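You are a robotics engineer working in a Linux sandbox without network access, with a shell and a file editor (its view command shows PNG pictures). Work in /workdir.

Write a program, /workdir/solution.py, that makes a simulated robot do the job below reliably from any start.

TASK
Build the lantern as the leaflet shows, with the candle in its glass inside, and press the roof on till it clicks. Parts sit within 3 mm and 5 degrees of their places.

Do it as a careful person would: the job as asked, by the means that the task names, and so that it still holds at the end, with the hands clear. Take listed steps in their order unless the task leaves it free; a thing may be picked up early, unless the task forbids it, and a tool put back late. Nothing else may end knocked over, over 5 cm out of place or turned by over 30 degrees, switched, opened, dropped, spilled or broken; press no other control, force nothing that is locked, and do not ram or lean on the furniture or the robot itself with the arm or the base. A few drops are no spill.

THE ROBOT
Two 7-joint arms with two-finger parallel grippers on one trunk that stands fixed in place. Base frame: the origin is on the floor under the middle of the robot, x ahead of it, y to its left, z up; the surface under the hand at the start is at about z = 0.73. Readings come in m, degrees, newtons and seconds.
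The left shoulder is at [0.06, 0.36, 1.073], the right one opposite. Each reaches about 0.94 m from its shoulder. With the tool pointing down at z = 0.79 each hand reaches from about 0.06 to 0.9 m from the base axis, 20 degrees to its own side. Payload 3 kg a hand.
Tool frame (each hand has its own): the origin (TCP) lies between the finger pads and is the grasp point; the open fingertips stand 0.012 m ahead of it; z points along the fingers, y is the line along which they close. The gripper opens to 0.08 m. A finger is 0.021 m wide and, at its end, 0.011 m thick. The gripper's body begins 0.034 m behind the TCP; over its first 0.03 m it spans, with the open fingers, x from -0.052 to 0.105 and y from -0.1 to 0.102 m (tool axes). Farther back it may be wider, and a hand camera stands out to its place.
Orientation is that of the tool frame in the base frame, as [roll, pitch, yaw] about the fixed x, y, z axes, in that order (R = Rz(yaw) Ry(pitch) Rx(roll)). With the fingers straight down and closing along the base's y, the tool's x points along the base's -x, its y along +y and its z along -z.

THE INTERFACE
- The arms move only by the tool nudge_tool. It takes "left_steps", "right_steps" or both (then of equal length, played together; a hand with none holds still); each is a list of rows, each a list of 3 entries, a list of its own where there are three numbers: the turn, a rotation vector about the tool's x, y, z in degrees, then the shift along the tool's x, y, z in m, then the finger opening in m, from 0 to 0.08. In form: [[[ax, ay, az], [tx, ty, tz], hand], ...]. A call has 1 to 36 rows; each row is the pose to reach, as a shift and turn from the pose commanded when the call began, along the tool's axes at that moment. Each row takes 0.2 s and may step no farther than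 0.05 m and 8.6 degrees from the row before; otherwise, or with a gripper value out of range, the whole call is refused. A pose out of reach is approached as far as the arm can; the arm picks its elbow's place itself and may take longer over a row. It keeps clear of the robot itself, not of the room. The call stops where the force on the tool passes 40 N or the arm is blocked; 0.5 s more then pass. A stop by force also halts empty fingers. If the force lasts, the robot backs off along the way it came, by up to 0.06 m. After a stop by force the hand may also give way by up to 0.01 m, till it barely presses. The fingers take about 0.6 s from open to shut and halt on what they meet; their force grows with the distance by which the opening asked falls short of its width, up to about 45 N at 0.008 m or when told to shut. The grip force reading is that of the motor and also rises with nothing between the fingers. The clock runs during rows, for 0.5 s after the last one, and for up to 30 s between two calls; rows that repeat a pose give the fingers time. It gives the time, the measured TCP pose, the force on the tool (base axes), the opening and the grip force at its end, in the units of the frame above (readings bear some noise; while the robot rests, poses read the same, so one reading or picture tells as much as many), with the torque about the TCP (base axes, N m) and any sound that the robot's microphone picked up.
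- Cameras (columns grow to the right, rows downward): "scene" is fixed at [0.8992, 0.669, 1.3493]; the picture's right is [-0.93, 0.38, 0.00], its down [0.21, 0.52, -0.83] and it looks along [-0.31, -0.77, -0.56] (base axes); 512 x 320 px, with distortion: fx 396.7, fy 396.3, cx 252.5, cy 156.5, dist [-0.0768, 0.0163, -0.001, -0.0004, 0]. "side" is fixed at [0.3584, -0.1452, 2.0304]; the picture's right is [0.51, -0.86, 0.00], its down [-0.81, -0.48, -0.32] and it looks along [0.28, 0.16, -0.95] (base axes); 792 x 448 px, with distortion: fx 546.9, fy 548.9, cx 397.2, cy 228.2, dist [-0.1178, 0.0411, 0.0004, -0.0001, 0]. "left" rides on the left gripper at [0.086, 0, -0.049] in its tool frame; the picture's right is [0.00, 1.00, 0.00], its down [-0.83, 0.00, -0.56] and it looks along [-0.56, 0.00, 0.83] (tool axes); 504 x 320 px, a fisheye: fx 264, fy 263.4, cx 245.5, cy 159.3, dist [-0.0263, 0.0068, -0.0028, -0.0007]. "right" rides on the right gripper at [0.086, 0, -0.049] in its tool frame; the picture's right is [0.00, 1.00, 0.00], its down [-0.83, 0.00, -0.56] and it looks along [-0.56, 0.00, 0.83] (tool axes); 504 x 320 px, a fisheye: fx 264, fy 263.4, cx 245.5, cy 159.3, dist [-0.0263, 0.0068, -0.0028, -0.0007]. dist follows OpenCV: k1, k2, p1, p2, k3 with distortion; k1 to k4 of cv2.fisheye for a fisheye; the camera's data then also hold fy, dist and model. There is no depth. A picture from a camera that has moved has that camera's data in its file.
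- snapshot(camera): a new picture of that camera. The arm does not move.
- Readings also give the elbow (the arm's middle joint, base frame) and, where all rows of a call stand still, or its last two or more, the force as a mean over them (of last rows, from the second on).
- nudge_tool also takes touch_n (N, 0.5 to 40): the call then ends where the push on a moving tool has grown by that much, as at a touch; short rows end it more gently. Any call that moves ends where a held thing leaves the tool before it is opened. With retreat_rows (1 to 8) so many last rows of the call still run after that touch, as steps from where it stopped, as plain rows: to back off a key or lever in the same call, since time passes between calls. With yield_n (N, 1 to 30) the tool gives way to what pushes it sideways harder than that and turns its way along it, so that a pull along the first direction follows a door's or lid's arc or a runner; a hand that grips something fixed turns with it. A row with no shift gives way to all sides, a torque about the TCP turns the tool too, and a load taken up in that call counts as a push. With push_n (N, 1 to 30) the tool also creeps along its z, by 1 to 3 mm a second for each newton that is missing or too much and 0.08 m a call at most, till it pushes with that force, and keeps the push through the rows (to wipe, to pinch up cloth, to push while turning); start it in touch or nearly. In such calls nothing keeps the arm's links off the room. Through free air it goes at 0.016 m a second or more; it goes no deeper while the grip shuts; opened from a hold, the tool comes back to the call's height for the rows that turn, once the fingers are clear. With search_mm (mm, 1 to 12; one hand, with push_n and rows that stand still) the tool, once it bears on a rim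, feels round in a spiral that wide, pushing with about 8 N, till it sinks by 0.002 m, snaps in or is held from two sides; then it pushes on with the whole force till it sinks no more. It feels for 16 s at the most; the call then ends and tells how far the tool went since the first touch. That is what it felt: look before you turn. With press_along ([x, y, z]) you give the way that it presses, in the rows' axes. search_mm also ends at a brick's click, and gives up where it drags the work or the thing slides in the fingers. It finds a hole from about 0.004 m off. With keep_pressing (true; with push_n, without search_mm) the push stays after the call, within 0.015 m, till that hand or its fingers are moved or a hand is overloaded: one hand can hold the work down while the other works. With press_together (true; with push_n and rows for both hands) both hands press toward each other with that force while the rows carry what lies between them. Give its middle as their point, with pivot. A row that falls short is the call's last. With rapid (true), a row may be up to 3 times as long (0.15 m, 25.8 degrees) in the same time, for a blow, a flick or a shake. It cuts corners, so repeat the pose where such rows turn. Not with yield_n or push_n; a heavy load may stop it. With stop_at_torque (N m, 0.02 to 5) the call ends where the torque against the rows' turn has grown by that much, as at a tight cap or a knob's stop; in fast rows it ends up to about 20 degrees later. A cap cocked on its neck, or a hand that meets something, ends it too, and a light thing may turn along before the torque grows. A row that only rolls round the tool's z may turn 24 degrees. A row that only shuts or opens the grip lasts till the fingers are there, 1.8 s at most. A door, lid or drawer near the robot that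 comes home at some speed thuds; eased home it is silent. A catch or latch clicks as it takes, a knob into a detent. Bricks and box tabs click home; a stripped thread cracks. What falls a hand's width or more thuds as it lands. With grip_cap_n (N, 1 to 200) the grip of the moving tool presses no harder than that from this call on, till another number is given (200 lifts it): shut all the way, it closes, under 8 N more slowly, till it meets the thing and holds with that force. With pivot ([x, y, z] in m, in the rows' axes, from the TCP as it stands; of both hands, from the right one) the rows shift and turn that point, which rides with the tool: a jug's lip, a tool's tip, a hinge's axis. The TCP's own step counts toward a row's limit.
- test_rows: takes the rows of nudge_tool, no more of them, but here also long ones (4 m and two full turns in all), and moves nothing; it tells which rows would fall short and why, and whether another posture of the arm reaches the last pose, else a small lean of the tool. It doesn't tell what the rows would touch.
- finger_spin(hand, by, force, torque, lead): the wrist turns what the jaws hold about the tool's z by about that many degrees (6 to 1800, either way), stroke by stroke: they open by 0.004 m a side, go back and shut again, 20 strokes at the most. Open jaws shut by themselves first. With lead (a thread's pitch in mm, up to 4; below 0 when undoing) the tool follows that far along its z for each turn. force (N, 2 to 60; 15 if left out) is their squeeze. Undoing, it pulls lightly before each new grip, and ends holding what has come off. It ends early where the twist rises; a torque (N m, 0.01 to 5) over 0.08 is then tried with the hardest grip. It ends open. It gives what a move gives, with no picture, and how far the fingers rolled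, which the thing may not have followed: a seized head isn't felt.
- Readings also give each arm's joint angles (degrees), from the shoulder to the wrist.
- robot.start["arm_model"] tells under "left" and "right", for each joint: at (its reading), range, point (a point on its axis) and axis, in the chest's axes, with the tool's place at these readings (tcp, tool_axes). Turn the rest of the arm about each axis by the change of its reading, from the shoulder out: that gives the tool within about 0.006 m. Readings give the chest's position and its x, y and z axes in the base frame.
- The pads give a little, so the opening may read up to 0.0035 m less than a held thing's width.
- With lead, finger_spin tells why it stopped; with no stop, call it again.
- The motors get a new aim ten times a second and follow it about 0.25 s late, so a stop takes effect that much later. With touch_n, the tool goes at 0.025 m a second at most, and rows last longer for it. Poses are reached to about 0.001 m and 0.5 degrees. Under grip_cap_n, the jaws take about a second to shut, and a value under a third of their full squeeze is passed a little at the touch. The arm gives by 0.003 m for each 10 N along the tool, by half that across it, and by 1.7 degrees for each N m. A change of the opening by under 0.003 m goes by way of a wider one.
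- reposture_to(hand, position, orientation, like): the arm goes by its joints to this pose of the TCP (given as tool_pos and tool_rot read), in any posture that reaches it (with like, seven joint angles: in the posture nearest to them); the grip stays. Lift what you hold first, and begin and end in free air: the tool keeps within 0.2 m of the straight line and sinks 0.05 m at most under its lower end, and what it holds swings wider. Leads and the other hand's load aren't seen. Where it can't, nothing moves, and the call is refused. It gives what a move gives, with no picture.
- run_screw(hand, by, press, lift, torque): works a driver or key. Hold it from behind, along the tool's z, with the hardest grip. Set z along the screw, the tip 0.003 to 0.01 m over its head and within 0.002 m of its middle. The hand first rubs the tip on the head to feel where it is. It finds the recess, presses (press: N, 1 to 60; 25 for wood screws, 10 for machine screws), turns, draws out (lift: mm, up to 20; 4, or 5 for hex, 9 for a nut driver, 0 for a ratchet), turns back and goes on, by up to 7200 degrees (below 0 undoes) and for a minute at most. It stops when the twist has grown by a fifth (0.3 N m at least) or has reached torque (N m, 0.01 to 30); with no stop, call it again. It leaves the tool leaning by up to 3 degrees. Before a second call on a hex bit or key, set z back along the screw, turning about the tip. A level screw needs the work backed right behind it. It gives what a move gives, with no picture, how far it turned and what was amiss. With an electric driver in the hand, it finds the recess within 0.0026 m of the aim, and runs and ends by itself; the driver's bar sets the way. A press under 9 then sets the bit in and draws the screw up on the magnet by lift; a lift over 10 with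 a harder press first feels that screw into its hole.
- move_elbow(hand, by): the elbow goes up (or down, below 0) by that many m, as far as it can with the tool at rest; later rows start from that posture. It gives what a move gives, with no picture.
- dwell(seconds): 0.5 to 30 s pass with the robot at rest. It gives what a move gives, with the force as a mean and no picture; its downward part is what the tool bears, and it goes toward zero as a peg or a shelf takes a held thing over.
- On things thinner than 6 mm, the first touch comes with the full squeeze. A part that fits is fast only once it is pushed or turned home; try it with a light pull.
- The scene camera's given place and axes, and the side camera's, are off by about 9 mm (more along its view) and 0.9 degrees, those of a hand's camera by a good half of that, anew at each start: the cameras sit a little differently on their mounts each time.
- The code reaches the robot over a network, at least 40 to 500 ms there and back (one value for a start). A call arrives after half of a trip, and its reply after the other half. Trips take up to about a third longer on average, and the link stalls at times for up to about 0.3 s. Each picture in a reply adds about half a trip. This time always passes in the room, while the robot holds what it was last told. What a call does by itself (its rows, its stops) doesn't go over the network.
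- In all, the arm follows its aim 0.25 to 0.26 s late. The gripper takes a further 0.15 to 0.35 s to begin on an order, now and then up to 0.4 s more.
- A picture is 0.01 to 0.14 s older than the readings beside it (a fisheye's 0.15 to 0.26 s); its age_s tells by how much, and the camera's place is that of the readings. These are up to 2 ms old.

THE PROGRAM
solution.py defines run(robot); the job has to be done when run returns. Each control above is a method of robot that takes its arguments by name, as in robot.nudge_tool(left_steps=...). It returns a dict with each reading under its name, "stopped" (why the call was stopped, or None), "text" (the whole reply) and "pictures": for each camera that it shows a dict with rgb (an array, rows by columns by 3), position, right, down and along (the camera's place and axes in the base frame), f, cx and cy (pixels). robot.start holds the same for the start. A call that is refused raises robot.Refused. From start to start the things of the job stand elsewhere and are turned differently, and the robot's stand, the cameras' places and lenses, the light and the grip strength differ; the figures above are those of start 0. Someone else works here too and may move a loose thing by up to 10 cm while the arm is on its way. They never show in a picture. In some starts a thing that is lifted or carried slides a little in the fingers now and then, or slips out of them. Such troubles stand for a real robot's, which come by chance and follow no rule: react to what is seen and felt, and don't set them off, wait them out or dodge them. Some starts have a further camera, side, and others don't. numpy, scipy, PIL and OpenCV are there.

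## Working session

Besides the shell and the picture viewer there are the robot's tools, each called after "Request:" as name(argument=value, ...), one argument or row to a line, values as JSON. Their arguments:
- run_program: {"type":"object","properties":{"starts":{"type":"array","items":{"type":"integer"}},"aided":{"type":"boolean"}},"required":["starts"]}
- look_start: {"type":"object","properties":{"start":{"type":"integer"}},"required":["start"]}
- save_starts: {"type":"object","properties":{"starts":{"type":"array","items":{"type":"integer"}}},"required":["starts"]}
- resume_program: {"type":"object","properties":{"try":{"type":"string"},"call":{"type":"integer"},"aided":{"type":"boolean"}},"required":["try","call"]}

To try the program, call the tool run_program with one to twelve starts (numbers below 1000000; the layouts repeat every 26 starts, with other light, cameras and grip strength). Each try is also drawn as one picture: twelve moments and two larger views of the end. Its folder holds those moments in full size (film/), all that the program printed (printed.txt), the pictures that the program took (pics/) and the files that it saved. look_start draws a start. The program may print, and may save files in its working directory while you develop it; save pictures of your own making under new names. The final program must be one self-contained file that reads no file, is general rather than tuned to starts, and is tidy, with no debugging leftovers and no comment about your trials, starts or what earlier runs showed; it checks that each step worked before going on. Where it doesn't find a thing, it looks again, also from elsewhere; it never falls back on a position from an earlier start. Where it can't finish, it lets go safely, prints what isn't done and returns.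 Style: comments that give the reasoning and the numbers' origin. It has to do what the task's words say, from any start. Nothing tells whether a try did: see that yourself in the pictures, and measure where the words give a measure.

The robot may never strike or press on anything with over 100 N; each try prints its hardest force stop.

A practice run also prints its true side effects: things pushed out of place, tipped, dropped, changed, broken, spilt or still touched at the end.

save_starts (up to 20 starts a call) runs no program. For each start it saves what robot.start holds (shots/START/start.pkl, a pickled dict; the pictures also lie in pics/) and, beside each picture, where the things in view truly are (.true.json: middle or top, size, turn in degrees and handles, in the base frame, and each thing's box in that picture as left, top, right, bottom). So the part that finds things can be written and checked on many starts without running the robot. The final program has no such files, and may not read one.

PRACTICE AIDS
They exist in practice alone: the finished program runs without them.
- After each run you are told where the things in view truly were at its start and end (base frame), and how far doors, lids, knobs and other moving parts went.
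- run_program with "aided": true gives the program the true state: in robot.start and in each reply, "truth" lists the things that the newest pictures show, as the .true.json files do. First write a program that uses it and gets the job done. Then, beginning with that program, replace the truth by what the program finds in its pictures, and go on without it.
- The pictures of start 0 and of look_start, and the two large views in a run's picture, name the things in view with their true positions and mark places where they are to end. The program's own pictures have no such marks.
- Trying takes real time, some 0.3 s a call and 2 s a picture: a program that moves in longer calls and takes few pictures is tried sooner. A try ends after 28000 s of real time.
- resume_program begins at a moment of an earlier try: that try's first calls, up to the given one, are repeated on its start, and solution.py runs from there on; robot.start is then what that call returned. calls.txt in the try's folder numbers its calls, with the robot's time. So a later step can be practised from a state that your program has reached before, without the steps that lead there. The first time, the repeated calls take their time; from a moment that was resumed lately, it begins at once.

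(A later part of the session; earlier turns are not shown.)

```bash
cd /workdir && ls && wc -l src/* && cat mk.sh && diff -r old/src_033 src | head -300
```

```text
ana1.py
astcmp.py
base.py
colst.py
ed.py
elb.py
falls.py
ff.pkl
ff2.py
ff3.py
fitframe.py
geo.py
jt.py
mk.sh
off.py
old
pics
plan_test.py
runs
sheet.py
shots
shp.py
shp2.py
shp3.py
slides.py
solution.py
src
start0
t1.py
t10.py
t11.py
t12.py
t13.py
t14.py
t15.py
t16.py
t17.py
t18.py
t19.py
t2.py
t3.py
t3s.py
t4.py
t5.py
t6.py
t7.py
t8.py
t9.py
tl.py
v
vw.py
vw2.py
wr.py
wr2.py
   88 src/a_head.py
   74 src/b_find.py
  243 src/b_see.py
  133 src/c_arm.py
  216 src/d_plan.py
  589 src/e_job.py
   64 src/z_dbg.py
   17 src/z_drop.py
   28 src/z_tip.py
 1452 total
#!/bin/bash
cd /workdir; (for f in src/a_head.py src/b_see.py src/b_find.py src/d_plan.py src/c_arm.py src/e_job.py; do cat $f; echo; echo; done; [ "$1" = final ] || cat src/z_dbg.py) > solution.py; python -m pyflakes solution.py 2>/dev/null; mkdir -p /tmp/imp; (cd /tmp/imp; python -c "import runpy;runpy.run_path(\"/workdir/solution.py\")"); wc -l solution.py
diff -r old/src_033/d_plan.py src/d_plan.py
32a33,34
> # A roof that lies upside down is pinched by its raised edge, 10 mm deep, with one pad flat on the eave's 15 degree slope.
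> EAVE_GRIPS = [Pose([0.053, 0.0, 0.004], turn("y", 105) @ hand_axes(yaw)) for yaw in (-90, 90)]
43c45
<     "roof": Kind(spins(90), KNOB_GRIPS, KNOB_GRIPS,
---
>     "roof": Kind(spins(90), KNOB_GRIPS, KNOB_GRIPS + EAVE_GRIPS,
diff -r old/src_033/e_job.py src/e_job.py
17d16
< SHUT = 0.001  # with nothing between the pads, the opening reads less than this
199,201c198,203
<     def is_new(self, thing):
<         return not any(other.name == thing.name and np.linalg.norm(other.middle().p - thing.middle().p) < 0.008
<                        for other in self.things())
---
>     def is_plausible(self, thing):
>         """Whether a fit can be a part that is still missing: not on the leaflet, in the table, or found already."""
>         middle = thing.middle().p
>         return (middle[0] < self.rear + 0.02 and thing.pose.apply(SKINS[thing.name])[:, 2].min() > MAT_Z - 0.012
>                 and all(other.name != thing.name or np.linalg.norm(other.middle().p - middle) > 0.008
>                         for other in self.things()))
209c211
<         return quality * self.is_new(thing)
---
>         return quality * self.is_plausible(thing)
231c233
<             found.append((quality * self.is_new(thing), thing))
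---
>             found.append((quality * self.is_plausible(thing), thing))
283,284c285,287
<         """The pads give, so the opening may read 3.5 mm less than the part's width."""
<         if not max(KINDS[name].width - 0.005, SHUT) < arm.width < KINDS[name].width + 0.004:
---
>         """The pads give, and the roof's edge is half as thick as its knob; but a reading under a third of the width
>         means that the part is gone, or hangs by no more than a wick."""
>         if not KINDS[name].width / 3 < arm.width < KINDS[name].width + 0.004:
314c317,318
<         if quality < LIKELY or np.linalg.norm(pose.p - thing.pose.p) > 0.004:
---
>         # Seen at a glancing angle a glossy face loses its colour, so here even less of the outline will do.
>         if quality < LIKELY / 2 or np.linalg.norm(pose.p - thing.pose.p) > 0.004:
489,490c493,497
<         plan = room.detour(name, thing.plumb(), self.free_spots(thing, radius),
<                            lambda spot: room.direct(name, spot, self.frame @ seat).score)
---
> 
>         def onward(spot):
>             return room.direct(name, spot, self.frame @ seat).score
> 
>         plan = room.detour(name, thing.plumb(), self.free_spots(thing, radius), onward)
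495a503,508
>         if name == "roof" and thing.pose.tilt > 45 and plan.score < 0:
>             # No hand turns far enough to set it down flat. So it is stood on one edge at 50 degrees, where its middle
>             # is well over on the underside's side of that edge, and it tips onto its underside as the fingers open.
>             hinge = Pose([-0.05, 0.0, 0.0], turn("y", -50)) @ Pose([0.05, 0.0, 0.0])
>             rests = [spot @ spin @ hinge for spot in self.free_spots(thing, radius)[::7] for spin in spins(45)]
>             plan = best_of(plan, room.detour(name, thing.pose, rests, lambda rest: onward(rest @ hinge.inverse())))
533c546
<             if arm.load and arm.width > SHUT:
---
>             if arm.load and arm.width > 0.001:  # with nothing between the pads, the opening reads less
```

```bash
cd /workdir && cat src/a_head.py src/b_see.py src/b_find.py
```

```text
"""Builds the lantern in the leaflet's order: the glass into the frame's brass ring, the candle into the glass, the two
red panes, the two green panes, and the roof, which is pressed on till it clicks.

Seeing    The parts' outlines are fitted to the edges in the hand cameras' pictures. The same fit, made on the frame,
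          tells how these cameras really sit on their mounts.
Planning  Every grip on a part is rated by the room that it leaves round the hand. A part that no hand can put straight
          into the lantern is first set down in a better place.
Doing     Each part is measured in the fingers just above the lantern, goes in under a touch limit, and is looked at
          again once it sits. Whatever goes wrong raises Setback: the hands are emptied and the table is looked over anew.

Units are metres, degrees and newtons, and places are in the base frame, unless a comment says otherwise.
"""
import collections
import itertools
import math

import cv2
import numpy as np
from scipy.ndimage import gaussian_filter1d, map_coordinates
from scipy.spatial import ConvexHull, cKDTree
from scipy.spatial.distance import cdist
from scipy.spatial.transform import Rotation

# ---------------------------------------------------------------------------------------------------------- geometry

UP = np.array([0.0, 0.0, 1.0])
MAT_Z = 0.739  # the parts stand on a mat, 9 mm above the table's top at 0.73
SIDE = {"left": 1.0, "right": -1.0}
OTHER = {"left": "right", "right": "left"}
SHOULDER = {side: np.array([0.06, 0.36 * sign, 1.073]) for side, sign in SIDE.items()}  # from the robot's description
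# An idle hand waits in front of its own shoulder and short of the table, out of the other hand's way. At this height
# the upper arm stands upright, so the elbow stays in however the shoulder is twisted.
PARK = {side: np.array([0.46, 0.37 * sign, 0.88]) for side, sign in SIDE.items()}


def turn(axis, degrees):
    return Rotation.from_euler(axis, degrees, degrees=True).as_matrix()


def unit(v):
    return v / (np.linalg.norm(v, axis=-1, keepdims=True) + 1e-12)


def wrap(degrees, period=360.0):
    return (degrees + period / 2) % period - period / 2


class Pose:
    """A place p and axes R (as columns). In a @ b, b is given in a's frame."""

    def __init__(self, p=(0.0, 0.0, 0.0), R=None):
        self.p = np.array(p, float)
        self.R = np.eye(3) if R is None else R

    def __matmul__(self, other):
        return Pose(self.p + self.R @ other.p, self.R @ other.R)

    def inverse(self):
        return Pose(-self.R.T @ self.p, self.R.T)

    def apply(self, points):
        return np.asarray(points) @ self.R.T + self.p

    def local(self, points):
        return (np.asarray(points) - self.p) @ self.R

    def raised(self, dz):
        return Pose(self.p + dz * UP, self.R)

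    def at_height(self, z):
        return self.raised(z - self.p[2])

    @property
    def yaw(self):
        return math.degrees(math.atan2(self.R[1, 0] - self.R[0, 1], self.R[0, 0] + self.R[1, 1]))

    @property
    def tilt(self):
        return math.degrees(math.acos(np.clip(self.R[2, 2], -1, 1)))


def hand_axes(yaw, lean=0.0):
    """Tool axes with the fingers down, leaning about their closing line (at yaw 0, above 0 points them ahead)."""
    return turn("z", yaw) @ turn("y", -lean) @ np.diag([-1.0, 1.0, -1.0])


def hand_yaw(R):
    return np.degrees(np.arctan2(-R[..., 0, 1], R[..., 1, 1]))
# ------------------------------------------------------------------------------------- the parts, and fitting them

# A hand camera's nominal place in the tool frame, from the robot's description; its axes are right, down and along.
MOUNT = Pose([0.086, 0.0, -0.049], turn("y", -34.2) @ turn("z", 90))


def block(xs, ys, zs):
    return np.array(list(itertools.product(xs, ys, zs)), float)


def circle(radius, z, n=40):
    a = np.arange(n) * 2 * math.pi / n
    return np.column_stack([radius * np.cos(a), radius * np.sin(a), np.full(n, z)])


def turned(*profile):
    """Corners of a round body, from pairs of radius and height."""
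    return np.vstack([circle(r, z) for r, z in profile])


def squared(*profile):
    """Corners of a square body, from pairs of half side and height."""
    return np.vstack([block((-h, h), (-h, h), (z,)) for h, z in profile])


# Each part as convex pieces of one colour, with the origin in the middle of its underside. The sizes are the kit's,
# measured from close pictures. Only pieces with a clear edge are listed: of the striped candle, its red upper half.
POST_TOP = 0.102
POSTS = [np.vstack([block((0.0321 * i, 0.046 * i), (0.0321 * j, 0.046 * j), (0.011, 0.098)),
                    block((0.0321 * i, 0.0452 * i), (0.0321 * j, 0.0452 * j), (POST_TOP,))])
         for i in (-1, 1) for j in (-1, 1)]
PLATE = np.vstack([block((-a, a), (-b, b), (0.0036, 0.011)) for a, b in ((0.052, 0.0507), (0.0507, 0.052))])
SHAPES = {
    "frame": [("dark", piece) for piece in [PLATE] + POSTS],
    "glass": [("amber", turned((0.0215, 0.0013), (0.0219, 0.0403)))],
    "candle": [("red", turned((0.0171, 0.0205), (0.0171, 0.0515), (0.0162, 0.0525)))],
    "red": [("red", block((-0.0355, 0.0355), (-0.0015, 0.0015), (0.0, 0.089)))],
    "green": [("green", block((-0.0355, 0.0355), (-0.0015, 0.0015), (0.0, 0.089)))],
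    "roof": [("dark", squared((0.0499, 0.0), (0.0519, 0.0067), (0.0519, 0.0093), (0.042, 0.012))),
             ("dark", squared((0.042, 0.012), (0.012, 0.038))),
             ("brass", turned((0.01, 0.0453), (0.01, 0.058), (0.006, 0.062)))],
    "rack": [("wood", block((-0.046, 0.046), (-0.099, 0.099), (0.0, 0.017)))],
}
FOOT = turned((0.0171, 0.0), (0.0171, 0.0102))  # the candle's green foot, which tells the ends of a lying one apart
RIM = (0.0193, 0.0219, 0.0403)  # inner radius, outer radius and height of the glass's rim, which shows as a dark line
CLASSES = ("mat", "dark", "red", "green", "brass", "amber", "rim")
# The step in each of View.channels that counts as a full edge: well above the grain, well below a part against the mat.
CONTRAST = {"dark": 0.12, "rim": 0.12, "red": 0.15, "green": 0.08, "amber": 0.06, "brass": 0.15}


def hand_outline(tool, opening):
    """Convex pieces of a gripper that may hide things: each finger's tip and root, and last the body."""
    finger = [(0.0, 0.015, 0.011), (0.0, 0.017, -0.01)], [(0.0, 0.017, -0.008), (0.012, 0.045, -0.034)]
    pieces = [np.vstack([block((-0.0105, 0.0105), (s * (opening / 2 + a), s * (opening / 2 + b)), (z,))
                         for a, b, z in piece]) for s in (-1, 1) for piece in finger]
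    return [tool.apply(piece) for piece in pieces + [block((-0.032, 0.032), (-0.102, 0.102), (-0.034, -0.1))]]


class View:
    """One picture of a hand camera (eye is its Arm), split into channels in which the parts stand out from the mat."""

    def __init__(self, eye, picture, tool, hands):
        self.eye, self.lens, self.tool, self.hands = eye, picture, tool, hands
        rgb = picture["rgb"].astype(np.float32)
        # Cast and brightness differ between cameras, so colours are taken relative to the mat, which becomes (1, 1, 1).
        if eye.cast is None:
            eye.cast = self.mat_colour(rgb)
        rgb /= eye.cast
        r, g, b = rgb.transpose(2, 0, 1)
        grey = (abs(r - g) < 0.04 * g) & (abs(b - g) < 0.04 * g)
        r, g, b = rgb.transpose(2, 0, 1) / (np.percentile(g[grey], 70) if grey.mean() > 0.05 else 170.0)
        amber = (r - b) / (r + b + 0.1)
        red = (r - g) / (r + g + 0.1)
        # Blur mixes light, not grey values: the usual gamma of 2.2 is undone wherever an edge has to lie true.
        self.linear = [r ** 2.2, g ** 2.2, b ** 2.2]
        self.channels = {"dark": -np.minimum(g, 1.3) ** 2.2, "rim": -np.minimum(g, 1.2), "red": red, "green": -red,
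                         "amber": np.minimum(amber, 0.2), "brass": amber}
        # Rough masks in the order of CLASSES, and one of all pixels. Each limit lies between a part's colour and the mat's.
        plain = (abs(red) < 0.04) & (abs(amber) < 0.045)
        line = cv2.morphologyEx(np.minimum(g, 1.0), cv2.MORPH_BLACKHAT, np.ones((7, 7)))
        self.classes = np.dstack([plain & (g > 0.6), (abs(red) < 0.08) & (abs(amber) < 0.1) & (g < 0.56), red > 0.25,
                                  red < -0.08, (amber > 0.27) & (red < 0.2), (amber > 0.045) & (red < 0.25) & (g > 0.45),
                                  cv2.dilate(line, np.ones((3, 3))) > 0.1, g >= 0])

    def mat_colour(self, rgb):
        """The mat is the bright and least warm surface on the table ahead; the rest is wood or parts."""
        u, v, seen = self.pixels(block(np.arange(0.62, 0.88, 0.01), np.arange(-0.3, 0.3, 0.01), (MAT_Z,)) - self.pose.p)
        c = rgb[v[seen].astype(int), u[seen].astype(int)]
        c = c[c[:, 1] > 0.75 * np.percentile(c[:, 1], 80)]
        warm = c[:, 0] / c[:, 2]
        c = np.median(c[warm < 1.1 * np.percentile(warm, 20)], 0)
        return c / c[1]

    @property
    def pose(self):
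        return self.tool @ self.eye.mount

    def pixels(self, rays):
        """Column and row of each ray by OpenCV's fisheye model, and whether it is in the picture."""
        x, y, z = np.moveaxis(rays @ self.pose.R, -1, 0)
        r = np.hypot(x, y) + 1e-12
        angle = np.arctan2(r, z)
        scale = angle / r * np.polyval([*self.lens["dist"][::-1], 1.0], angle ** 2)
        u, v = self.lens["cx"] + self.lens["f"] * scale * x, self.lens["cy"] + self.lens["fy"] * scale * y
        height, width = self.lens["rgb"].shape[:2]
        return u, v, (angle < 1.0) & (u > 1) & (u < width - 2) & (v > 1) & (v < height - 2)


def outline(vertices, eye):
    """The silhouette of a convex piece: its corners in order, and each side's outward normal, square to the view."""
    rays = vertices - eye
    ahead = unit(unit(rays).mean(0))
    a = unit(np.cross(ahead, [0.31, 0.57, 0.76]))  # any direction will do that no camera looks along
    flat = rays @ np.column_stack([a, np.cross(ahead, a)]) / np.maximum(rays @ ahead, 1e-4)[:, None]
    loop = vertices[cv2.convexHull(flat.astype(np.float32), returnPoints=False)[:, 0]]
    normals = unit(np.cross(loop - eye, np.roll(loop, -1, 0) - eye))
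    return loop, normals * -np.sign(normals @ ahead)[:, None]


def covers(vertices, eye, rays, margin):
    """Which rays meet a convex piece, widened by margin (radians)."""
    return (rays @ outline(vertices, eye)[1].T).max(-1) < margin


def contour(name, pose, view, others):
    """Yields colour, points and normals, a point to every 3 pixels of the part's outline where an edge should show."""
    eye, pixel = view.pose.p, 1 / view.lens["f"]
    pieces = [(colour, pose.apply(vertices)) for colour, vertices in SHAPES[name]]
    if name == "candle" and pose.tilt > 45:
        pieces.append(("green", pose.apply(FOOT)))
    curves = [(colour, vertices, 1.0) for colour, vertices in pieces]
    if name == "glass" and pose.local(eye)[2] > RIM[2] + 0.01:
        curves += [("rim", pose.apply(circle(r, RIM[2])), sign) for r, sign in ((RIM[0], -1.0), (RIM[1], 1.0))]
    for colour, vertices, sign in curves:
        loop, normals = outline(vertices, eye)
        ends = np.roll(loop, -1, 0)
        run = np.r_[0, np.cumsum(np.linalg.norm(unit(ends - eye) - unit(loop - eye), axis=1))]
        at = np.arange(0.5 * pixel, run[-1], 3 * pixel)
        k = np.searchsorted(run, at) - 1
        t = (at - run[k]) / (run[k + 1] - run[k])
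        near, far = np.linalg.norm(loop[k] - eye, axis=1), np.linalg.norm(ends[k] - eye, axis=1)
        t = t * near / (t * near + (1 - t) * far)  # from a share of the angle to a share of the side's length
        points, normals = loop[k] + t[:, None] * (ends[k] - loop[k]), sign * normals[k]
        rays, distance = unit(points - eye), np.linalg.norm(points - eye, axis=1)
        keep = view.pixels(rays)[2]
        if name in ("red", "green") and pose.tilt < 20:
            keep &= points[:, 2] > MAT_Z + 0.021  # a standing pane's foot is hidden in the rack or in the frame
        # No edge shows against a piece of like colour, nor behind something nearer.
        for other, body in pieces:
            if body is not vertices and colour != "rim" and (other == colour or colour == "dark"):
                keep &= ~covers(body, eye, rays + 2 * pixel * normals, 0.0) & ~covers(body, eye, rays, -0.3 * pixel)
        for other, body in others + [("dark", piece) for piece in view.hands]:
            hides = (distance > np.linalg.norm(body.mean(0) - eye)) | (other == colour) | (colour in ("dark", "rim"))
            keep &= ~(hides & covers(body, eye, rays, 2.5 * pixel))
        yield colour, points[keep], normals[keep]


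def across(image, view, points, normals, offsets):
    """Samples an image across the outline, at offsets in pixels (outward is positive)."""
    rays = unit(points - view.pose.p)[:, None] + offsets[..., None] / view.lens["f"] * normals[:, None]
    u, v, _ = view.pixels(rays)
    return map_coordinates(image, [v, u], order=1, mode="nearest")


def edges(name, pose, view, others, window):
    """Looks for an edge within window pixels of each outline point. Gives the points, their normals (in pixels a metre),
    the steps at each half pixel, the best edge's offset in pixels, and its strength from 0 to 1."""
    s = np.arange(-window - 1, window + 1.25, 0.5)
    found = []
    for colour, points, normals in contour(name, pose, view, others):
        values = across(view.channels[colour], view, points, normals, s)
        steps = (values[:, :-4] - values[:, 4:]) / CONTRAST[colour]
        a, b, c = steps[:, :-2], steps[:, 1:-1], steps[:, 2:]
        merit = ((b >= a) & (b > c)) * np.sqrt(np.maximum(b, 0)) * np.exp(-0.5 * (s[3:-3] / window) ** 2)
        i, k = np.arange(len(steps)), merit.argmax(1)
        a, b, c = a[i, k], b[i, k], c[i, k]
        offset = s[k + 3] + 0.25 * np.clip((a - c) / np.minimum(a - 2 * b + c, -1e-9), -1, 1)  # a parabola's peak
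        if colour in ("red", "green"):
            # In a colour ratio the brighter side spreads. The true edge is where the light is half of each side's.
            strip = np.stack([across(plane, view, points, normals, offset[:, None] + np.linspace(-2, 3, 11))
                              for plane in view.linear], -1)
            strip -= strip[:, :1]
            outside = (strip * strip[:, -1:]).sum(-1) / ((strip[:, -1:] ** 2).sum(-1) + 1e-9)
            offset += np.clip(3.25 - 0.5 * np.clip(outside, 0, 1).sum(1), -1.0, 1.5)
        scale = view.lens["f"] / np.linalg.norm(points - view.pose.p, axis=1)
        found.append((points, normals * scale[:, None], steps, offset, np.clip(b, 0, 1) * (merit[i, k] > 0)))
    return [np.concatenate(column) for column in zip(*found)]


def lever(points, normals, axes):
    """By how many pixels each outline point moves for a shift along, and a turn about, each of the axes."""
    return np.hstack([normals @ axes.R, np.cross(points - axes.p, normals) @ axes.R])


def moved(pose, axes, twist):
    return axes @ Pose(twist[:3], Rotation.from_rotvec(twist[3:]).as_matrix()) @ axes.inverse() @ pose


def fit(name, start, views, others, spread, axes=None, eyes=()):
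    """Fits a part's pose to the views. Gives it with its quality: the share of the outline with an edge within a pixel.

    spread tells how far start may be off: three shifts in mm and three turns in degrees, in axes (the part's own if
    left out). others are the pieces that may hide it. The mounts of eyes are fitted along with it; the robot's
    description has them off by about 4 mm (more along the view) and half a degree (0.008 radians).
    """
    axes = axes or start
    loose_mount = [0.004, 0.004, 0.008, 0.008, 0.008, 0.008]
    sigma = np.r_[np.array(spread[:3]) / 1000, np.radians(spread[3:]), loose_mount * len(eyes)]
    mounts, x = [eye.mount for eye in eyes], np.zeros(len(sigma))
    if not eyes:
        # A random search from coarse to fine, so that the outline does not lock on a neighbouring edge. It reads a
        # table of the steps within 24 pixels of each point: 99 columns of half a pixel, with no offset in column 49.
        points, normals, steps, _, _ = map(np.concatenate, zip(*(edges(name, start, v, others, 24) for v in views)))
        if len(points) < 12:
            return start, 0.0
        J, steps = lever(points, normals, axes), np.pad(np.tanh(np.maximum(steps, 0)), ((0, 0), (1, 1)))
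        random = np.random.default_rng(0)
        pool = random.normal(size=(600, 6)) * 1.3
        for blur, scatter in ((4.0, 0.3), (2.0, 0.12), (1.0, 0.05), (0.5, 0.0)):
            table = gaussian_filter1d(steps, blur, axis=1)
            k = np.clip(np.rint(2 * (pool * sigma) @ J.T).astype(int) + 49, 0, 98)
            score = table[np.arange(len(J)), k].mean(1) - 0.002 * (pool ** 2).sum(1)
            best = pool[np.argsort(-score)[:20]]
            pool = np.vstack([best, np.repeat(best, 20, 0) + scatter * random.normal(size=(400, 6))])
        x = best[0] * sigma
    # Least squares in shrinking windows. Far-off edges lose weight, and all count 0.3, as neighbours err alike.
    for window in (14, 10, 7, 5, 3, 2, 2) if eyes else (3, 2, 2):
        pose, levers, offsets, weights = moved(start, axes, x[:6]), [], [], []
        for view in views:
            points, normals, _, offset, weight = edges(name, pose, view, others, window)
            levers.append(np.hstack([lever(points, normals, axes)]
                                    + [-lever(points, normals, view.pose) * (view.eye is eye) for eye in eyes]))
            offsets.append(offset)
            weights.append(weight)
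        J, offset, weight = np.concatenate(levers), np.concatenate(offsets), np.concatenate(weights)
        step = np.zeros(len(x))
        for _ in range(6):
            w = 0.3 * weight / (1 + ((offset - J @ step) / (0.25 * window)) ** 2)
            step = np.linalg.solve(J.T @ (J * w[:, None]) + np.diag(sigma ** -2), J.T @ (w * offset) - x / sigma ** 2)
        x += step
        for i, eye in enumerate(eyes):
            eye.mount = mounts[i] @ moved(Pose(), Pose(), x[6 + 6 * i:12 + 6 * i])
    return moved(start, axes, x[:6]), float(np.sum(weight * (abs(offset - J @ step) < 1.0)) / (len(J) + 5))
# ------------------------------------------------------------------------------------------- searching the table

# The grid covers all of the table that the hands reach, up to the height of the frame. Its cells are small enough
# for a fit to start from.
CELL, LAYER = 0.003, 0.006
XS, YS, ZS = np.arange(0.46, 1.0, CELL), np.arange(-0.56, 0.5, CELL), MAT_Z + LAYER * np.arange(17)
# For each part: points in its own frame that should show a colour (weight above 0) or, lying just outside it, should not.
SHEET = block((-0.03, -0.015, 0.0, 0.015, 0.03), (0.0,), (0.024, 0.042, 0.06, 0.078, 0.084))
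MARGIN = np.vstack([block((-0.044, 0.044), (0.0,), (0.042, 0.06, 0.078)), block((-0.03, 0.0, 0.03), (0.0,), (0.098,))])
PROBES = {
    "frame": [("dark", 0.4, block((-0.04, 0.0, 0.04), (-0.04, 0.0, 0.04), (0.012,))),
              ("dark", 0.6, block((-0.039, 0.039), (-0.039, 0.039), (0.06, 0.078, 0.096))),
              ("dark", -0.5, squared((0.07, 0.012))), ("dark", -0.3, block((-0.07, 0.07), (0.0,), (0.012,)))],
    "roof": [("dark", 0.6, np.vstack([squared((0.043, 0.012), (0.025, 0.024)), circle(0.043, 0.012, 4)])),
             ("brass", 0.4, circle(0.003, 0.054, 4)), ("dark", -0.4, circle(0.068, 0.006, 4))],
    "candle": [("red", 1.0, np.vstack([circle(0.011, z, 6) for z in (0.03, 0.048)])),
               ("red", -1.0, circle(0.03, 0.042, 8)), ("green", 0.3, circle(0.011, 0.006, 6))],
    "glass": [("amber", 0.4, circle(0.008, 0.024, 6)), ("rim", 0.6, circle(0.0206, 0.0403, 20)),
              ("rim", -0.3, circle(0.032, 0.0403, 20))],
    "red": [("red", 1.0, SHEET), ("red", -0.4, MARGIN)],
    "green": [("green", 1.0, SHEET), ("green", -0.4, MARGIN)],
}


def colour_volume(views):
    """For each colour class and cell, the share of the views that show it there. Only inside a part do all agree."""
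    sums = np.zeros((len(ZS), len(XS), len(YS), len(CLASSES) + 1), np.float32)
    cells = np.dstack([*np.meshgrid(XS, YS, indexing="ij"), np.zeros(sums.shape[1:3])])
    for view in views:
        for layer, z in zip(sums, ZS):
            u, v, seen = view.pixels(cells + z * UP - view.pose.p)
            layer[seen] += view.classes[np.rint(v[seen]).astype(int), np.rint(u[seen]).astype(int)]
    return dict(zip(CLASSES, np.moveaxis(sums[..., :-1] / (sums[..., -1:] + 0.5), -1, 0).copy()))


def upright(name):
    """The postures in which a part may stand, leaving out those that look alike."""
    square = range(-45, 45, 15)
    yaws = {"frame": square, "roof": square, "glass": [0], "candle": [0]}.get(name, range(-90, 90, 10))
    return [Pose(R=turn("z", yaw)) for yaw in yaws]


def fallen(name):
    """The postures in which a part may lie: on its side in any direction, or anyhow, with its lowest corner on the mat."""
    corners = np.vstack([vertices for _, vertices in SHAPES[name]] + [[0.0, 0.0, 0.0]])
    level = [turn("z", yaw) @ turn("x", 90) for yaw in range(0, 360, 15)]
    return [Pose(-R @ corners.mean(0) * [1, 1, 0] - (corners @ R[2]).min() * UP, R)
            for R in level + list(Rotation.random(400, 0).as_matrix())]


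def candidates(name, volume, allowed, postures, count, per_place=1):
    """Yields the poses that match the part's probes best, from count places at least 5 cells apart."""
    scores = np.zeros((len(postures), *allowed.shape), np.float32)
    for score, posture in zip(scores, postures):
        for colour, weight, points in PROBES[name]:
            for i, j, k in np.rint(posture.apply(points) / (CELL, CELL, LAYER)).astype(int):
                score += weight / len(points) * np.roll(volume[colour][np.clip(k, 0, len(ZS) - 1)], (-i, -j), (0, 1))
    scores *= allowed
    for _ in range(count):
        _, i, j = np.unravel_index(scores.argmax(), scores.shape)
        i, j = max(i - 5, 0), max(j - 5, 0)
        place = scores[:, i:i + 11, j:j + 11]
        for k in np.argsort(-place.max((1, 2)))[:per_place]:
            di, dj = np.unravel_index(place[k].argmax(), place[k].shape)
            yield Pose([XS[i + di], YS[j + dj], MAT_Z]) @ postures[k]
        place[:] = 0


def mat_cells(volume):
    """The cells of the mat: the hull of the largest patch of its colour, since parts hide some of it."""
    plain = cv2.morphologyEx((volume["mat"][0] > 0.45).astype(np.uint8), cv2.MORPH_OPEN, np.ones((3, 3)))
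    _, labels, stats, _ = cv2.connectedComponentsWithStats(plain)
    cells = np.argwhere(labels == 1 + stats[1:, cv2.CC_STAT_AREA].argmax())[:, ::-1].astype(np.int32)
    return cv2.fillConvexPoly(np.zeros_like(plain), cv2.convexHull(cells), 1)
```

```bash
cd /workdir && cat src/d_plan.py src/c_arm.py
```

```text
# ----------------------------------------------------------------------------------------------- choosing a grip

# symmetries   turns after which the part fits just as well
# grips        tool poses, in the part's frame, with which it can go into the lantern
# other_grips  those with which it can be moved about on the mat, or stood up again
# width        between the pads when it is held; opening: of the fingers on the way to it; squeeze: the grip's cap
# radius       of the room that it takes up on the mat
# drop         how far above its seat it is let go. The gripper's body, 0.034 behind the TCP, does not pass the posts,
#              so within the frame the TCP stays 0.069 above the mat: seat height + drop + grip height.
# hover        the height of its underside above the mat at which it is measured over its seat
# entry        the one from which it is lowered slowly, just over what it has to enter
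Kind = collections.namedtuple("Kind", "symmetries grips other_grips width opening squeeze radius drop hover entry")
# pick is the tool's pose on the part as it stands; the part is put down at target, with the tool at target @ grip.
Plan = collections.namedtuple("Plan", "score side pick grip target")


def grasp(height, lean=0, yaw=0):
    return Pose(height * UP, hand_axes(yaw, lean))


def spins(step):
    return [Pose(R=turn("z", yaw)) for yaw in range(0, 360, step)]


def leaning(*heights):
    return [grasp(height, lean) for height in heights for lean in range(-90, 91, 5)]


# A pane is pinched 18 mm below its top edge, or 10 mm where its neighbours leave no more room.
PINCHES = [grasp(height, lean) for height in (0.071, 0.079) for lean in range(-30, 31, 5)]
# The roof is held by its round knob; a leaning hand grips higher, to keep the fingertips off the slopes.
KNOB_GRIPS = [grasp(0.053 + 0.003 * (abs(lean) > 10), lean, yaw) for lean in range(-55, 56, 5) for yaw in range(0, 90, 5)]
# A roof that lies upside down is pinched by its raised edge, 10 mm deep, with one pad flat on the eave's 15 degree slope.
EAVE_GRIPS = [Pose([0.053, 0.0, 0.004], turn("y", 105) @ hand_axes(yaw)) for yaw in (-90, 90)]
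PANE = Kind(spins(180) + [Pose(0.089 * UP, turn(axis, 180)) for axis in "xy"], PINCHES, PINCHES,
            width=0.003, opening=0.03, squeeze=200, radius=0.036, drop=0.0, hover=0.132, entry=0.107)
KINDS = {
    # The glass is thin, so it gets little more than half of the full squeeze; a cap of 200 means none.
    "glass": Kind(spins(5), [grasp(0.038)], leaning(0.028, 0.038) + [grasp(0.014, lean) for lean in (-140, 140)],
                  width=0.043, opening=0.058, squeeze=25, radius=0.022, drop=0.019, hover=0.046, entry=0.036),
    "candle": Kind(spins(5), [grasp(0.047)], leaning(0.037, 0.047),
                   width=0.034, opening=0.048, squeeze=200, radius=0.017, drop=0.005, hover=0.077, entry=0.065),
    "red": PANE,
    "green": PANE,
    "roof": Kind(spins(90), KNOB_GRIPS, KNOB_GRIPS + EAVE_GRIPS,
                 width=0.02, opening=0.04, squeeze=200, radius=0.066, drop=0.0, hover=0.132, entry=0.107),
    # The frame is only ever slid, by the top of one post; its grip is given from that post's foot.
    "frame": Kind(spins(90), [grasp(0.094)], [],
                  width=0.014, opening=0.034, squeeze=200, radius=0.055, drop=0.0, hover=0.0, entry=0.0),
}
ROUND = ("glass", "candle")
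STAND_OFF = 0.05  # a hand comes to a grip, and leaves it, along a straight line of this length
NO_PLAN = Plan(-np.inf, None, None, None, None)
# By the arm's model the wrist's pivot lies so far behind the TCP and off the tool's axis; its housing is 0.11 thick.
WRIST_BACK, WRIST_OFF, WRIST_RADIUS = 0.207, 0.088, 0.055


def skin(name):
    """Points on a part's edges and faces, about 6 mm apart, to measure clearances against."""
    points = []
    for _, vertices in SHAPES[name]:
        for a, b in {(a, b) for face in ConvexHull(vertices).simplices for a in face for b in face if a < b}:
            points.append(np.linspace(vertices[a], vertices[b], 2 + int(np.linalg.norm(vertices[a] - vertices[b]) / 0.006)))
    return np.unique(np.round(np.vstack(points), 3), axis=0)


SKINS = {name: skin(name) for name in SHAPES}
SKINS["candle"] = np.vstack([SKINS["candle"], circle(0.017, 0.0, 12), [[0.0, 0.0, 0.061]]])  # its foot and its wick
SKINS["rack"] = np.vstack([SKINS["rack"], block(np.linspace(-0.046, 0.046, 14), np.linspace(-0.099, 0.099, 29), (0.017,))])


def hand_spheres(opening):
    """The hand as spheres (x, y, z, radius) in the tool frame, after the robot's description and pictures of it."""
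    body = [(0.0, 0.058, -0.073, 0.051), (0.0, -0.057, -0.081, 0.051)]
    body += [(0.0, y, -0.065, 0.032) for y in np.linspace(-0.072, 0.072, 7)]
    body += [(x, y, -0.04, 0.008) for x in (-0.026, 0.026) for y in np.linspace(-0.096, 0.096, 17)]
    body += [(x, y, -0.044, 0.012) for x in (-0.008, 0.008) for y in (-0.092, 0.092)]
    body += [(-0.046, y, -0.051, 0.0085) for y in (-0.014, -0.005, 0.005, 0.014)] + [(-0.036, 0.0, -0.068, 0.022)]
    camera = [(0.094, 0.0, -0.073, 0.026), (0.055, 0.0, -0.09, 0.023)]
    wrist = [(0.0, 0.0, -0.12, 0.055), (0.0, 0.0, -0.17, 0.07), (0.0, 0.0, -0.22, 0.07), (0.0, 0.0, -0.27, 0.07)]
    finger = (0.005, 0.0055, 0.0055, 0.0065), (0.004, 0.007, -0.005, 0.008), (0.0, 0.014, -0.02, 0.011)
    fingers = [(x * i, (opening / 2 + y) * j, z, r) for i in (-1, 1) for j in (-1, 1) for x, y, z, r in finger]
    return np.unique(body + camera + wrist + fingers, axis=0)


def hands_apart(a, b):
    spheres = hand_spheres(0.08)
    return (cdist(a.apply(spheres[:, :3]), b.apply(spheres[:, :3])) - spheres[:, 3] - spheres[:, 3:]).min()


def wrist_housing(side, p, R):
    """For tool poses, the middles of three spheres that make up the wrist's housing, which dips when the hand leans.

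    It lies along joint 6, square to both tool and forearm, and stands out to the left. With the elbow raised, the
    forearm comes in about 25 degrees steeper than the line from the shoulder.
    """
    z = R[..., :, 2]
    forearm = unit(SHOULDER[side] - (p - WRIST_BACK * z)) + 0.5 * UP
    axis = unit(np.cross(z, forearm))
    pivot = p - WRIST_BACK * z + WRIST_OFF * np.cross(axis, z)
    return np.stack([pivot + along * axis for along in (0.0, 0.045, 0.09)], -2)


def reach_margin(side, p, R):
    """How far tool poses lie within an arm's reach; below 0 they lie outside it.

    By the arm's model the wrist's pivot is at most 0.7194 from the shoulder. The last joint may turn 154 degrees from
    its middle, which is 45 degrees off; a degree counts as a millimetre. The robot keeps its hands, each 0.2 long,
    0.1 apart: so the wrist stays 0.3 from where the other waits.
    """
    wrist = p - WRIST_BACK * R[..., :, 2]
    d = wrist - SHOULDER[side]
    along = np.sum(d * R[..., :, 2], -1)
    across = np.sqrt(np.maximum(np.sum(d * d, -1) - along ** 2, 0))
    roll = wrap(hand_yaw(R) - np.degrees(np.arctan2(d[..., 1], d[..., 0])) + 45 * SIDE[side])
    gap = np.linalg.norm((wrist - PARK[OTHER[side]])[..., :2], axis=-1)
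    return np.min([0.7194 - np.hypot(across - WRIST_OFF, along), 0.001 * (154 - abs(roll)), gap - 0.3], axis=0)


def pair(name, grips, part, target, picks, puts):
    """The hand and grip that serve best both to pick and to put, given Room.rate's scores for either.

    A deep grip lets a part slide further before it falls, so each millimetre of depth is worth 0.6 points.
    """
    total = picks.max(2) + 0.5 * puts.max(2) - 600 * np.array([grip.p[2] for grip in grips])
    s, g = np.unravel_index(total.argmax(), total.shape)
    if not np.isfinite(total[s, g]):
        return NO_PLAN
    first, second = (KINDS[name].symmetries[scores[s, g].argmax()] @ grips[g] for scores in (picks, puts))
    return Plan(picks[s, g].max(), list(SIDE)[s], part @ first, second, target)


def best_of(*plans):
    return max(plans, key=lambda plan: plan.score)


class Room:
    """The things that a hand has to keep clear of, and the poses in which it has already been stopped."""

    def __init__(self, things, rear, right, blocked):
        # The leaflet stands just behind the mat's rear edge, 0.27 high and leaning back.
        rise = np.linspace(0.0, 0.27, 15)[:, None]
        leaflet = np.dstack(np.broadcast_arrays(rear + 0.035 + 0.45 * rise, YS[::7], MAT_Z + rise)).reshape(-1, 3)
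        self.tree = cKDTree(np.vstack([thing.pose.apply(SKINS[thing.name]) for thing in things] + [leaflet]))
        self.wall = right - 0.25  # the table ends at a wall, 0.28 beyond the mat; 3 cm are kept in hand
        self.blocked = blocked

    def distance(self, points):
        return np.minimum(self.tree.query(points, distance_upper_bound=0.09)[0], points[..., 1] - self.wall)

    def clearance(self, side, p, R, spheres):
        """For each tool pose, the least gap from the mat or a thing to the wrist or to these spheres in the tool frame."""
        centres, wrist = p[:, None] + spheres[:, :3] @ R.transpose(0, 2, 1), wrist_housing(side, p, R)
        floor = MAT_Z - np.where(spheres[:, 2] > -0.03, 0.005, 0.002)  # the spheres bulge past the hand by about that
        return np.minimum((np.minimum(self.distance(centres), centres[..., 2] - floor) - spheres[:, 3]).min(1),
                          np.minimum(self.distance(wrist), wrist[..., 2] - MAT_Z).min(1) - WRIST_RADIUS)

    def rate(self, name, part, grips, opening=None):
        """Scores each hand, grip and symmetry on a part at this pose: 15 at best, -inf where it cannot be done.

        The clearance counts most: 12 points from 12 mm on, 4 at 4 mm, and below that, where the errors of camera and
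        arm may use it up, it falls steeply. Spare reach adds up to 3; a turned or slanting hand costs a little.
        """
        likes = [part @ symmetry for symmetry in KINDS[name].symmetries]
        axes = np.array([like.R for like in likes])
        R = axes @ np.array([grip.R for grip in grips])[:, None]
        p = np.einsum("sij,gj->gsi", axes, [grip.p for grip in grips]) + [like.p for like in likes]
        # The part also has to be lifted over the posts from there.
        reach = np.array([np.minimum(reach_margin(side, p, R), reach_margin(side, p + 0.11 * UP, R)) for side in SIDE])
        slant = np.degrees(np.arccos(np.clip(-R[..., 2, 2], -1, 1)))
        spheres = hand_spheres(opening or KINDS[name].opening)
        if part.tilt > 6:  # a lying part is approached along the fingers, and that way has to be free too
            spheres = np.vstack([spheres, spheres - [0.0, 0.0, STAND_OFF, 0.0]])
        clear = np.full(reach.shape, -1.0)
        for k, side in enumerate(SIDE):
            near = (reach[k] > 0.004) & (slant < 63)  # any flatter, and the forearm nears the table
            clear[k, near] = self.clearance(side, p[near], R[near], spheres)
        score = np.interp(clear, (0.0, 0.004, 0.012), (-8, 4, 12)) + 100 * np.minimum(reach, 0.03)
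        score -= 0.01 * abs(hand_yaw(R)) + 0.1 * slant
        for tool in self.blocked:  # within 2 cm and about 25 degrees
            score -= 12 * ((np.linalg.norm(p - tool.p, axis=-1) < 0.02) & (np.linalg.norm(R - tool.R, axis=(-2, -1)) < 0.6))
        return np.where(clear > 0, score, -np.inf)

    def access(self, name, part):
        return self.rate(name, part, KINDS[name].other_grips).max()

    def direct(self, name, part, seat):
        """The best plan that takes a part straight to its seat, where the fingers need 4 mm a side to let go."""
        kind = KINDS[name]
        target = seat.raised(kind.drop)
        puts = self.rate(name, target, kind.grips, kind.width + 0.008)
        return pair(name, kind.grips, part, target, self.rate(name, part, kind.grips), puts)

    def detour(self, name, part, rests, worth):
        """The best plan that sets a part down at one of rests; worth(rest) scores the way on from there.

        It is as good as its tightest step, less 6 points for handling the part twice. Rests are tried from near to
        far, 40 at most, and only while they could still beat the best so far.
        """
        grips = KINDS[name].other_grips
        picks = self.rate(name, part, grips)
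        best, tried = NO_PLAN, 0
        for rest in sorted(rests, key=lambda rest: np.linalg.norm(rest.p - part.p)):
            cost = 6 + 5 * np.linalg.norm(rest.p - part.p)
            if picks.max() + 3 - cost <= best.score or tried == 40:
                break
            if not any(np.isfinite(scores).any() and reach_margin(side, rest.p + 0.15 * UP, hand_axes(0)) > -0.1
                       for side, scores in zip(SIDE, picks)):
                continue
            onward = worth(rest)
            if min(picks.max(), onward) + 1.5 + 0.1 * onward - cost > best.score + 0.5:
                puts, tried = self.rate(name, rest, grips), tried + 1
                plan = pair(name, grips, part, rest, picks, np.where(puts > 0, puts, -np.inf))
                score = min(plan.score, onward, puts.max()) + 0.1 * (puts.max() + onward) - cost
                best = best_of(best, plan._replace(score=score))
        return best
# ------------------------------------------------------------------------------------------------- moving an arm

class Setback(Exception):
    """A step did not go as planned; the table is looked over again before the next attempt."""


class OutOfReach(Setback):
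    """An arm could not get to where it was sent."""


def rows(side, way, step):
    """Poses along straight lines from the first of way through the rest, at most step and 7.8 degrees apart (a row may
    take 0.05 and 8.6). The hand turns the way round that its last joint allows."""
    poses = []
    for last, goal in zip(way, way[1:]):
        yaw0, yaw1 = (wrap(hand_yaw(q.R) + 60 * SIDE[side]) - 60 * SIDE[side] for q in (last, goal))
        a, b = turn("z", -yaw0) @ last.R, turn("z", -yaw1) @ goal.R
        swing = Rotation.from_matrix(b @ a.T).as_rotvec()
        angle = math.hypot(yaw1 - yaw0, np.degrees(np.linalg.norm(swing)))
        n = max(1, math.ceil(np.linalg.norm(goal.p - last.p) / step), math.ceil(angle / 7.8))
        for t in np.arange(1, n + 1) / n:
            R = turn("z", yaw0 + t * (yaw1 - yaw0)) @ Rotation.from_rotvec(t * swing).as_matrix() @ a
            poses.append(Pose(last.p + t * (goal.p - last.p), R))
    return poses


class Arm:
    """One arm with its gripper and camera. pose is the tool's as measured, aim the one last commanded."""

    def __init__(self, robot, side):
        self.robot, self.side = robot, side
        self.mount, self.cast = MOUNT, None
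        self.load = None  # what it carries: the Thing, its pose in the tool frame, and where the tool took it
        self.heard = False  # whether the microphone has picked up a click
        self.read(robot.start)
        self.aim = self.pose
        self.opening = min(self.width, 0.08)

    def read(self, reply):
        self.pose = Pose(reply[self.side + "_tool_pos"],
                         Rotation.from_euler("xyz", reply[self.side + "_tool_rot"], degrees=True).as_matrix())
        self.joints = reply[self.side + "_joint angles"]
        self.width = float(reply[self.side + "_grip_width"])

    def command(self, control, **arguments):
        try:
            reply = control(**arguments)
        except self.robot.Refused as reason:
            raise Setback("a move of the %s arm was refused (%s)" % (self.side, reason)) from None
        self.read(reply)
        return reply

    def encode(self, poses):
        steps = [self.aim.inverse() @ q for q in poses]
        return [[Rotation.from_matrix(s.R).as_rotvec(degrees=True).tolist(), s.p.tolist(), float(self.opening)]
                for s in steps]

    def go(self, *way, opening=None, step=0.045, rest=0, **options):
        """Moves through way and rests there for so many rows. Tells whether a touch (touch_n) ended the move; any
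        other stop is a Setback."""
        if opening is not None:
            self.opening = opening
        way = way or [self.aim]
        poses = rows(self.side, [self.aim, *way], step) + [way[-1]] * rest
        for i in range(0, len(poses), 36):
            part, first = poses[i:i + 36], self.aim
            reply = self.command(self.robot.nudge_tool, **{self.side + "_steps": self.encode(part)}, **options)
            self.aim = part[-1]
            self.heard |= "snap" in reply["text"] or "click" in reply["text"]
            if reply["stopped"] or "out of reach" in reply["text"]:
                # The next rows count from where the arm stopped; the reply says when that is taken on the row's line.
                self.aim = self.pose
                if "on the row's line" in reply["text"]:
                    line = unit(part[-1].p - first.p)
                    self.aim = Pose(first.p + line * (line @ (self.pose.p - first.p)), part[-1].R)
            if "left the tool" in reply["text"]:
                self.load = None
                raise Setback("the part has slipped from the %s hand" % self.side)
            if reply["stopped"]:
                if "touch_n" in options:
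                    return True
                raise Setback("the %s arm ran into something" % self.side)
            if np.linalg.norm(self.aim.p - part[-1].p) > 0.005:
                raise OutOfReach("the %s arm fell short" % self.side)
            if self.aim is not part[-1]:
                break
        return False

    def follow(self, poses, opening=None):
        """Goes a long way through free air. A turning hand draws the elbow out toward the wall and tips the wrist's
        housing, so the elbow is raised again after each 40 degrees (axes that differ by 1)."""
        leg = []
        for pose in poses[:-1]:
            leg.append(pose)
            if np.linalg.norm(pose.R - self.aim.R) > 1.0:
                self.go(*leg, opening=opening)
                self.raise_elbow()
                leg = []
        self.go(*leg, poses[-1], opening=opening)

    def can_reach(self, *way):
        poses = rows(self.side, [self.aim, *way], 0.15)[::3] + [way[-1]]
        return "short" not in self.robot.test_rows(**{self.side + "_steps": self.encode(poses)})["text"]

    def settle(self, goal, within=0.0005):
        """Poses are reached to about 1 mm but read to 0.1 mm, so the aim is corrected till the reading agrees, to half
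        a degree too. Near the goal only 0.7 of the miss is taken, lest the arm overshoot to and fro."""
        for _ in range(6):
            miss = goal.p - self.pose.p
            twist = Rotation.from_matrix(goal.R @ self.pose.R.T).as_rotvec()
            if np.linalg.norm(miss * [1, 1, 0.5]) < within and np.linalg.norm(twist) < 0.008:
                break
            gain = 0.7 if np.linalg.norm(miss) < 0.004 else 1.0
            self.go(Pose(self.aim.p + gain * miss, Rotation.from_rotvec(gain * twist).as_matrix() @ self.aim.R), rest=1)

    def raise_elbow(self):
        """At its highest the elbow stands between shoulder and wrist, and so takes up no room to the side."""
        self.command(self.robot.move_elbow, hand=self.side, by=0.3)

    def unwind(self):
        """Joints 1 and 3 can wind up against each other till the elbow swings far out. This turns joint 3 back to 0."""
        self.raise_elbow()
        swing, pitch, twist, elbow, _, wrist, roll = self.joints
        like = [swing + twist, pitch * math.cos(math.radians(twist)), 0.0, elbow, 0.0, wrist, roll]
        self.command(self.robot.reposture_to, hand=self.side, position=self.aim.p.tolist(), like=like,
                     orientation=Rotation.from_matrix(self.aim.R).as_euler("xyz", degrees=True).tolist())
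        self.aim = self.pose

    def look(self, beside=None):
        """Takes a picture; beside is the other arm, if it is in view. A picture is up to 0.26 s old, hence the rest."""
        self.go(rest=2)
        hands = hand_outline(self.pose, self.width)[:-1] + (hand_outline(beside.pose, beside.width) if beside else [])
        return View(self, self.robot.snapshot(camera=self.side)["pictures"][self.side], self.pose, hands)
```

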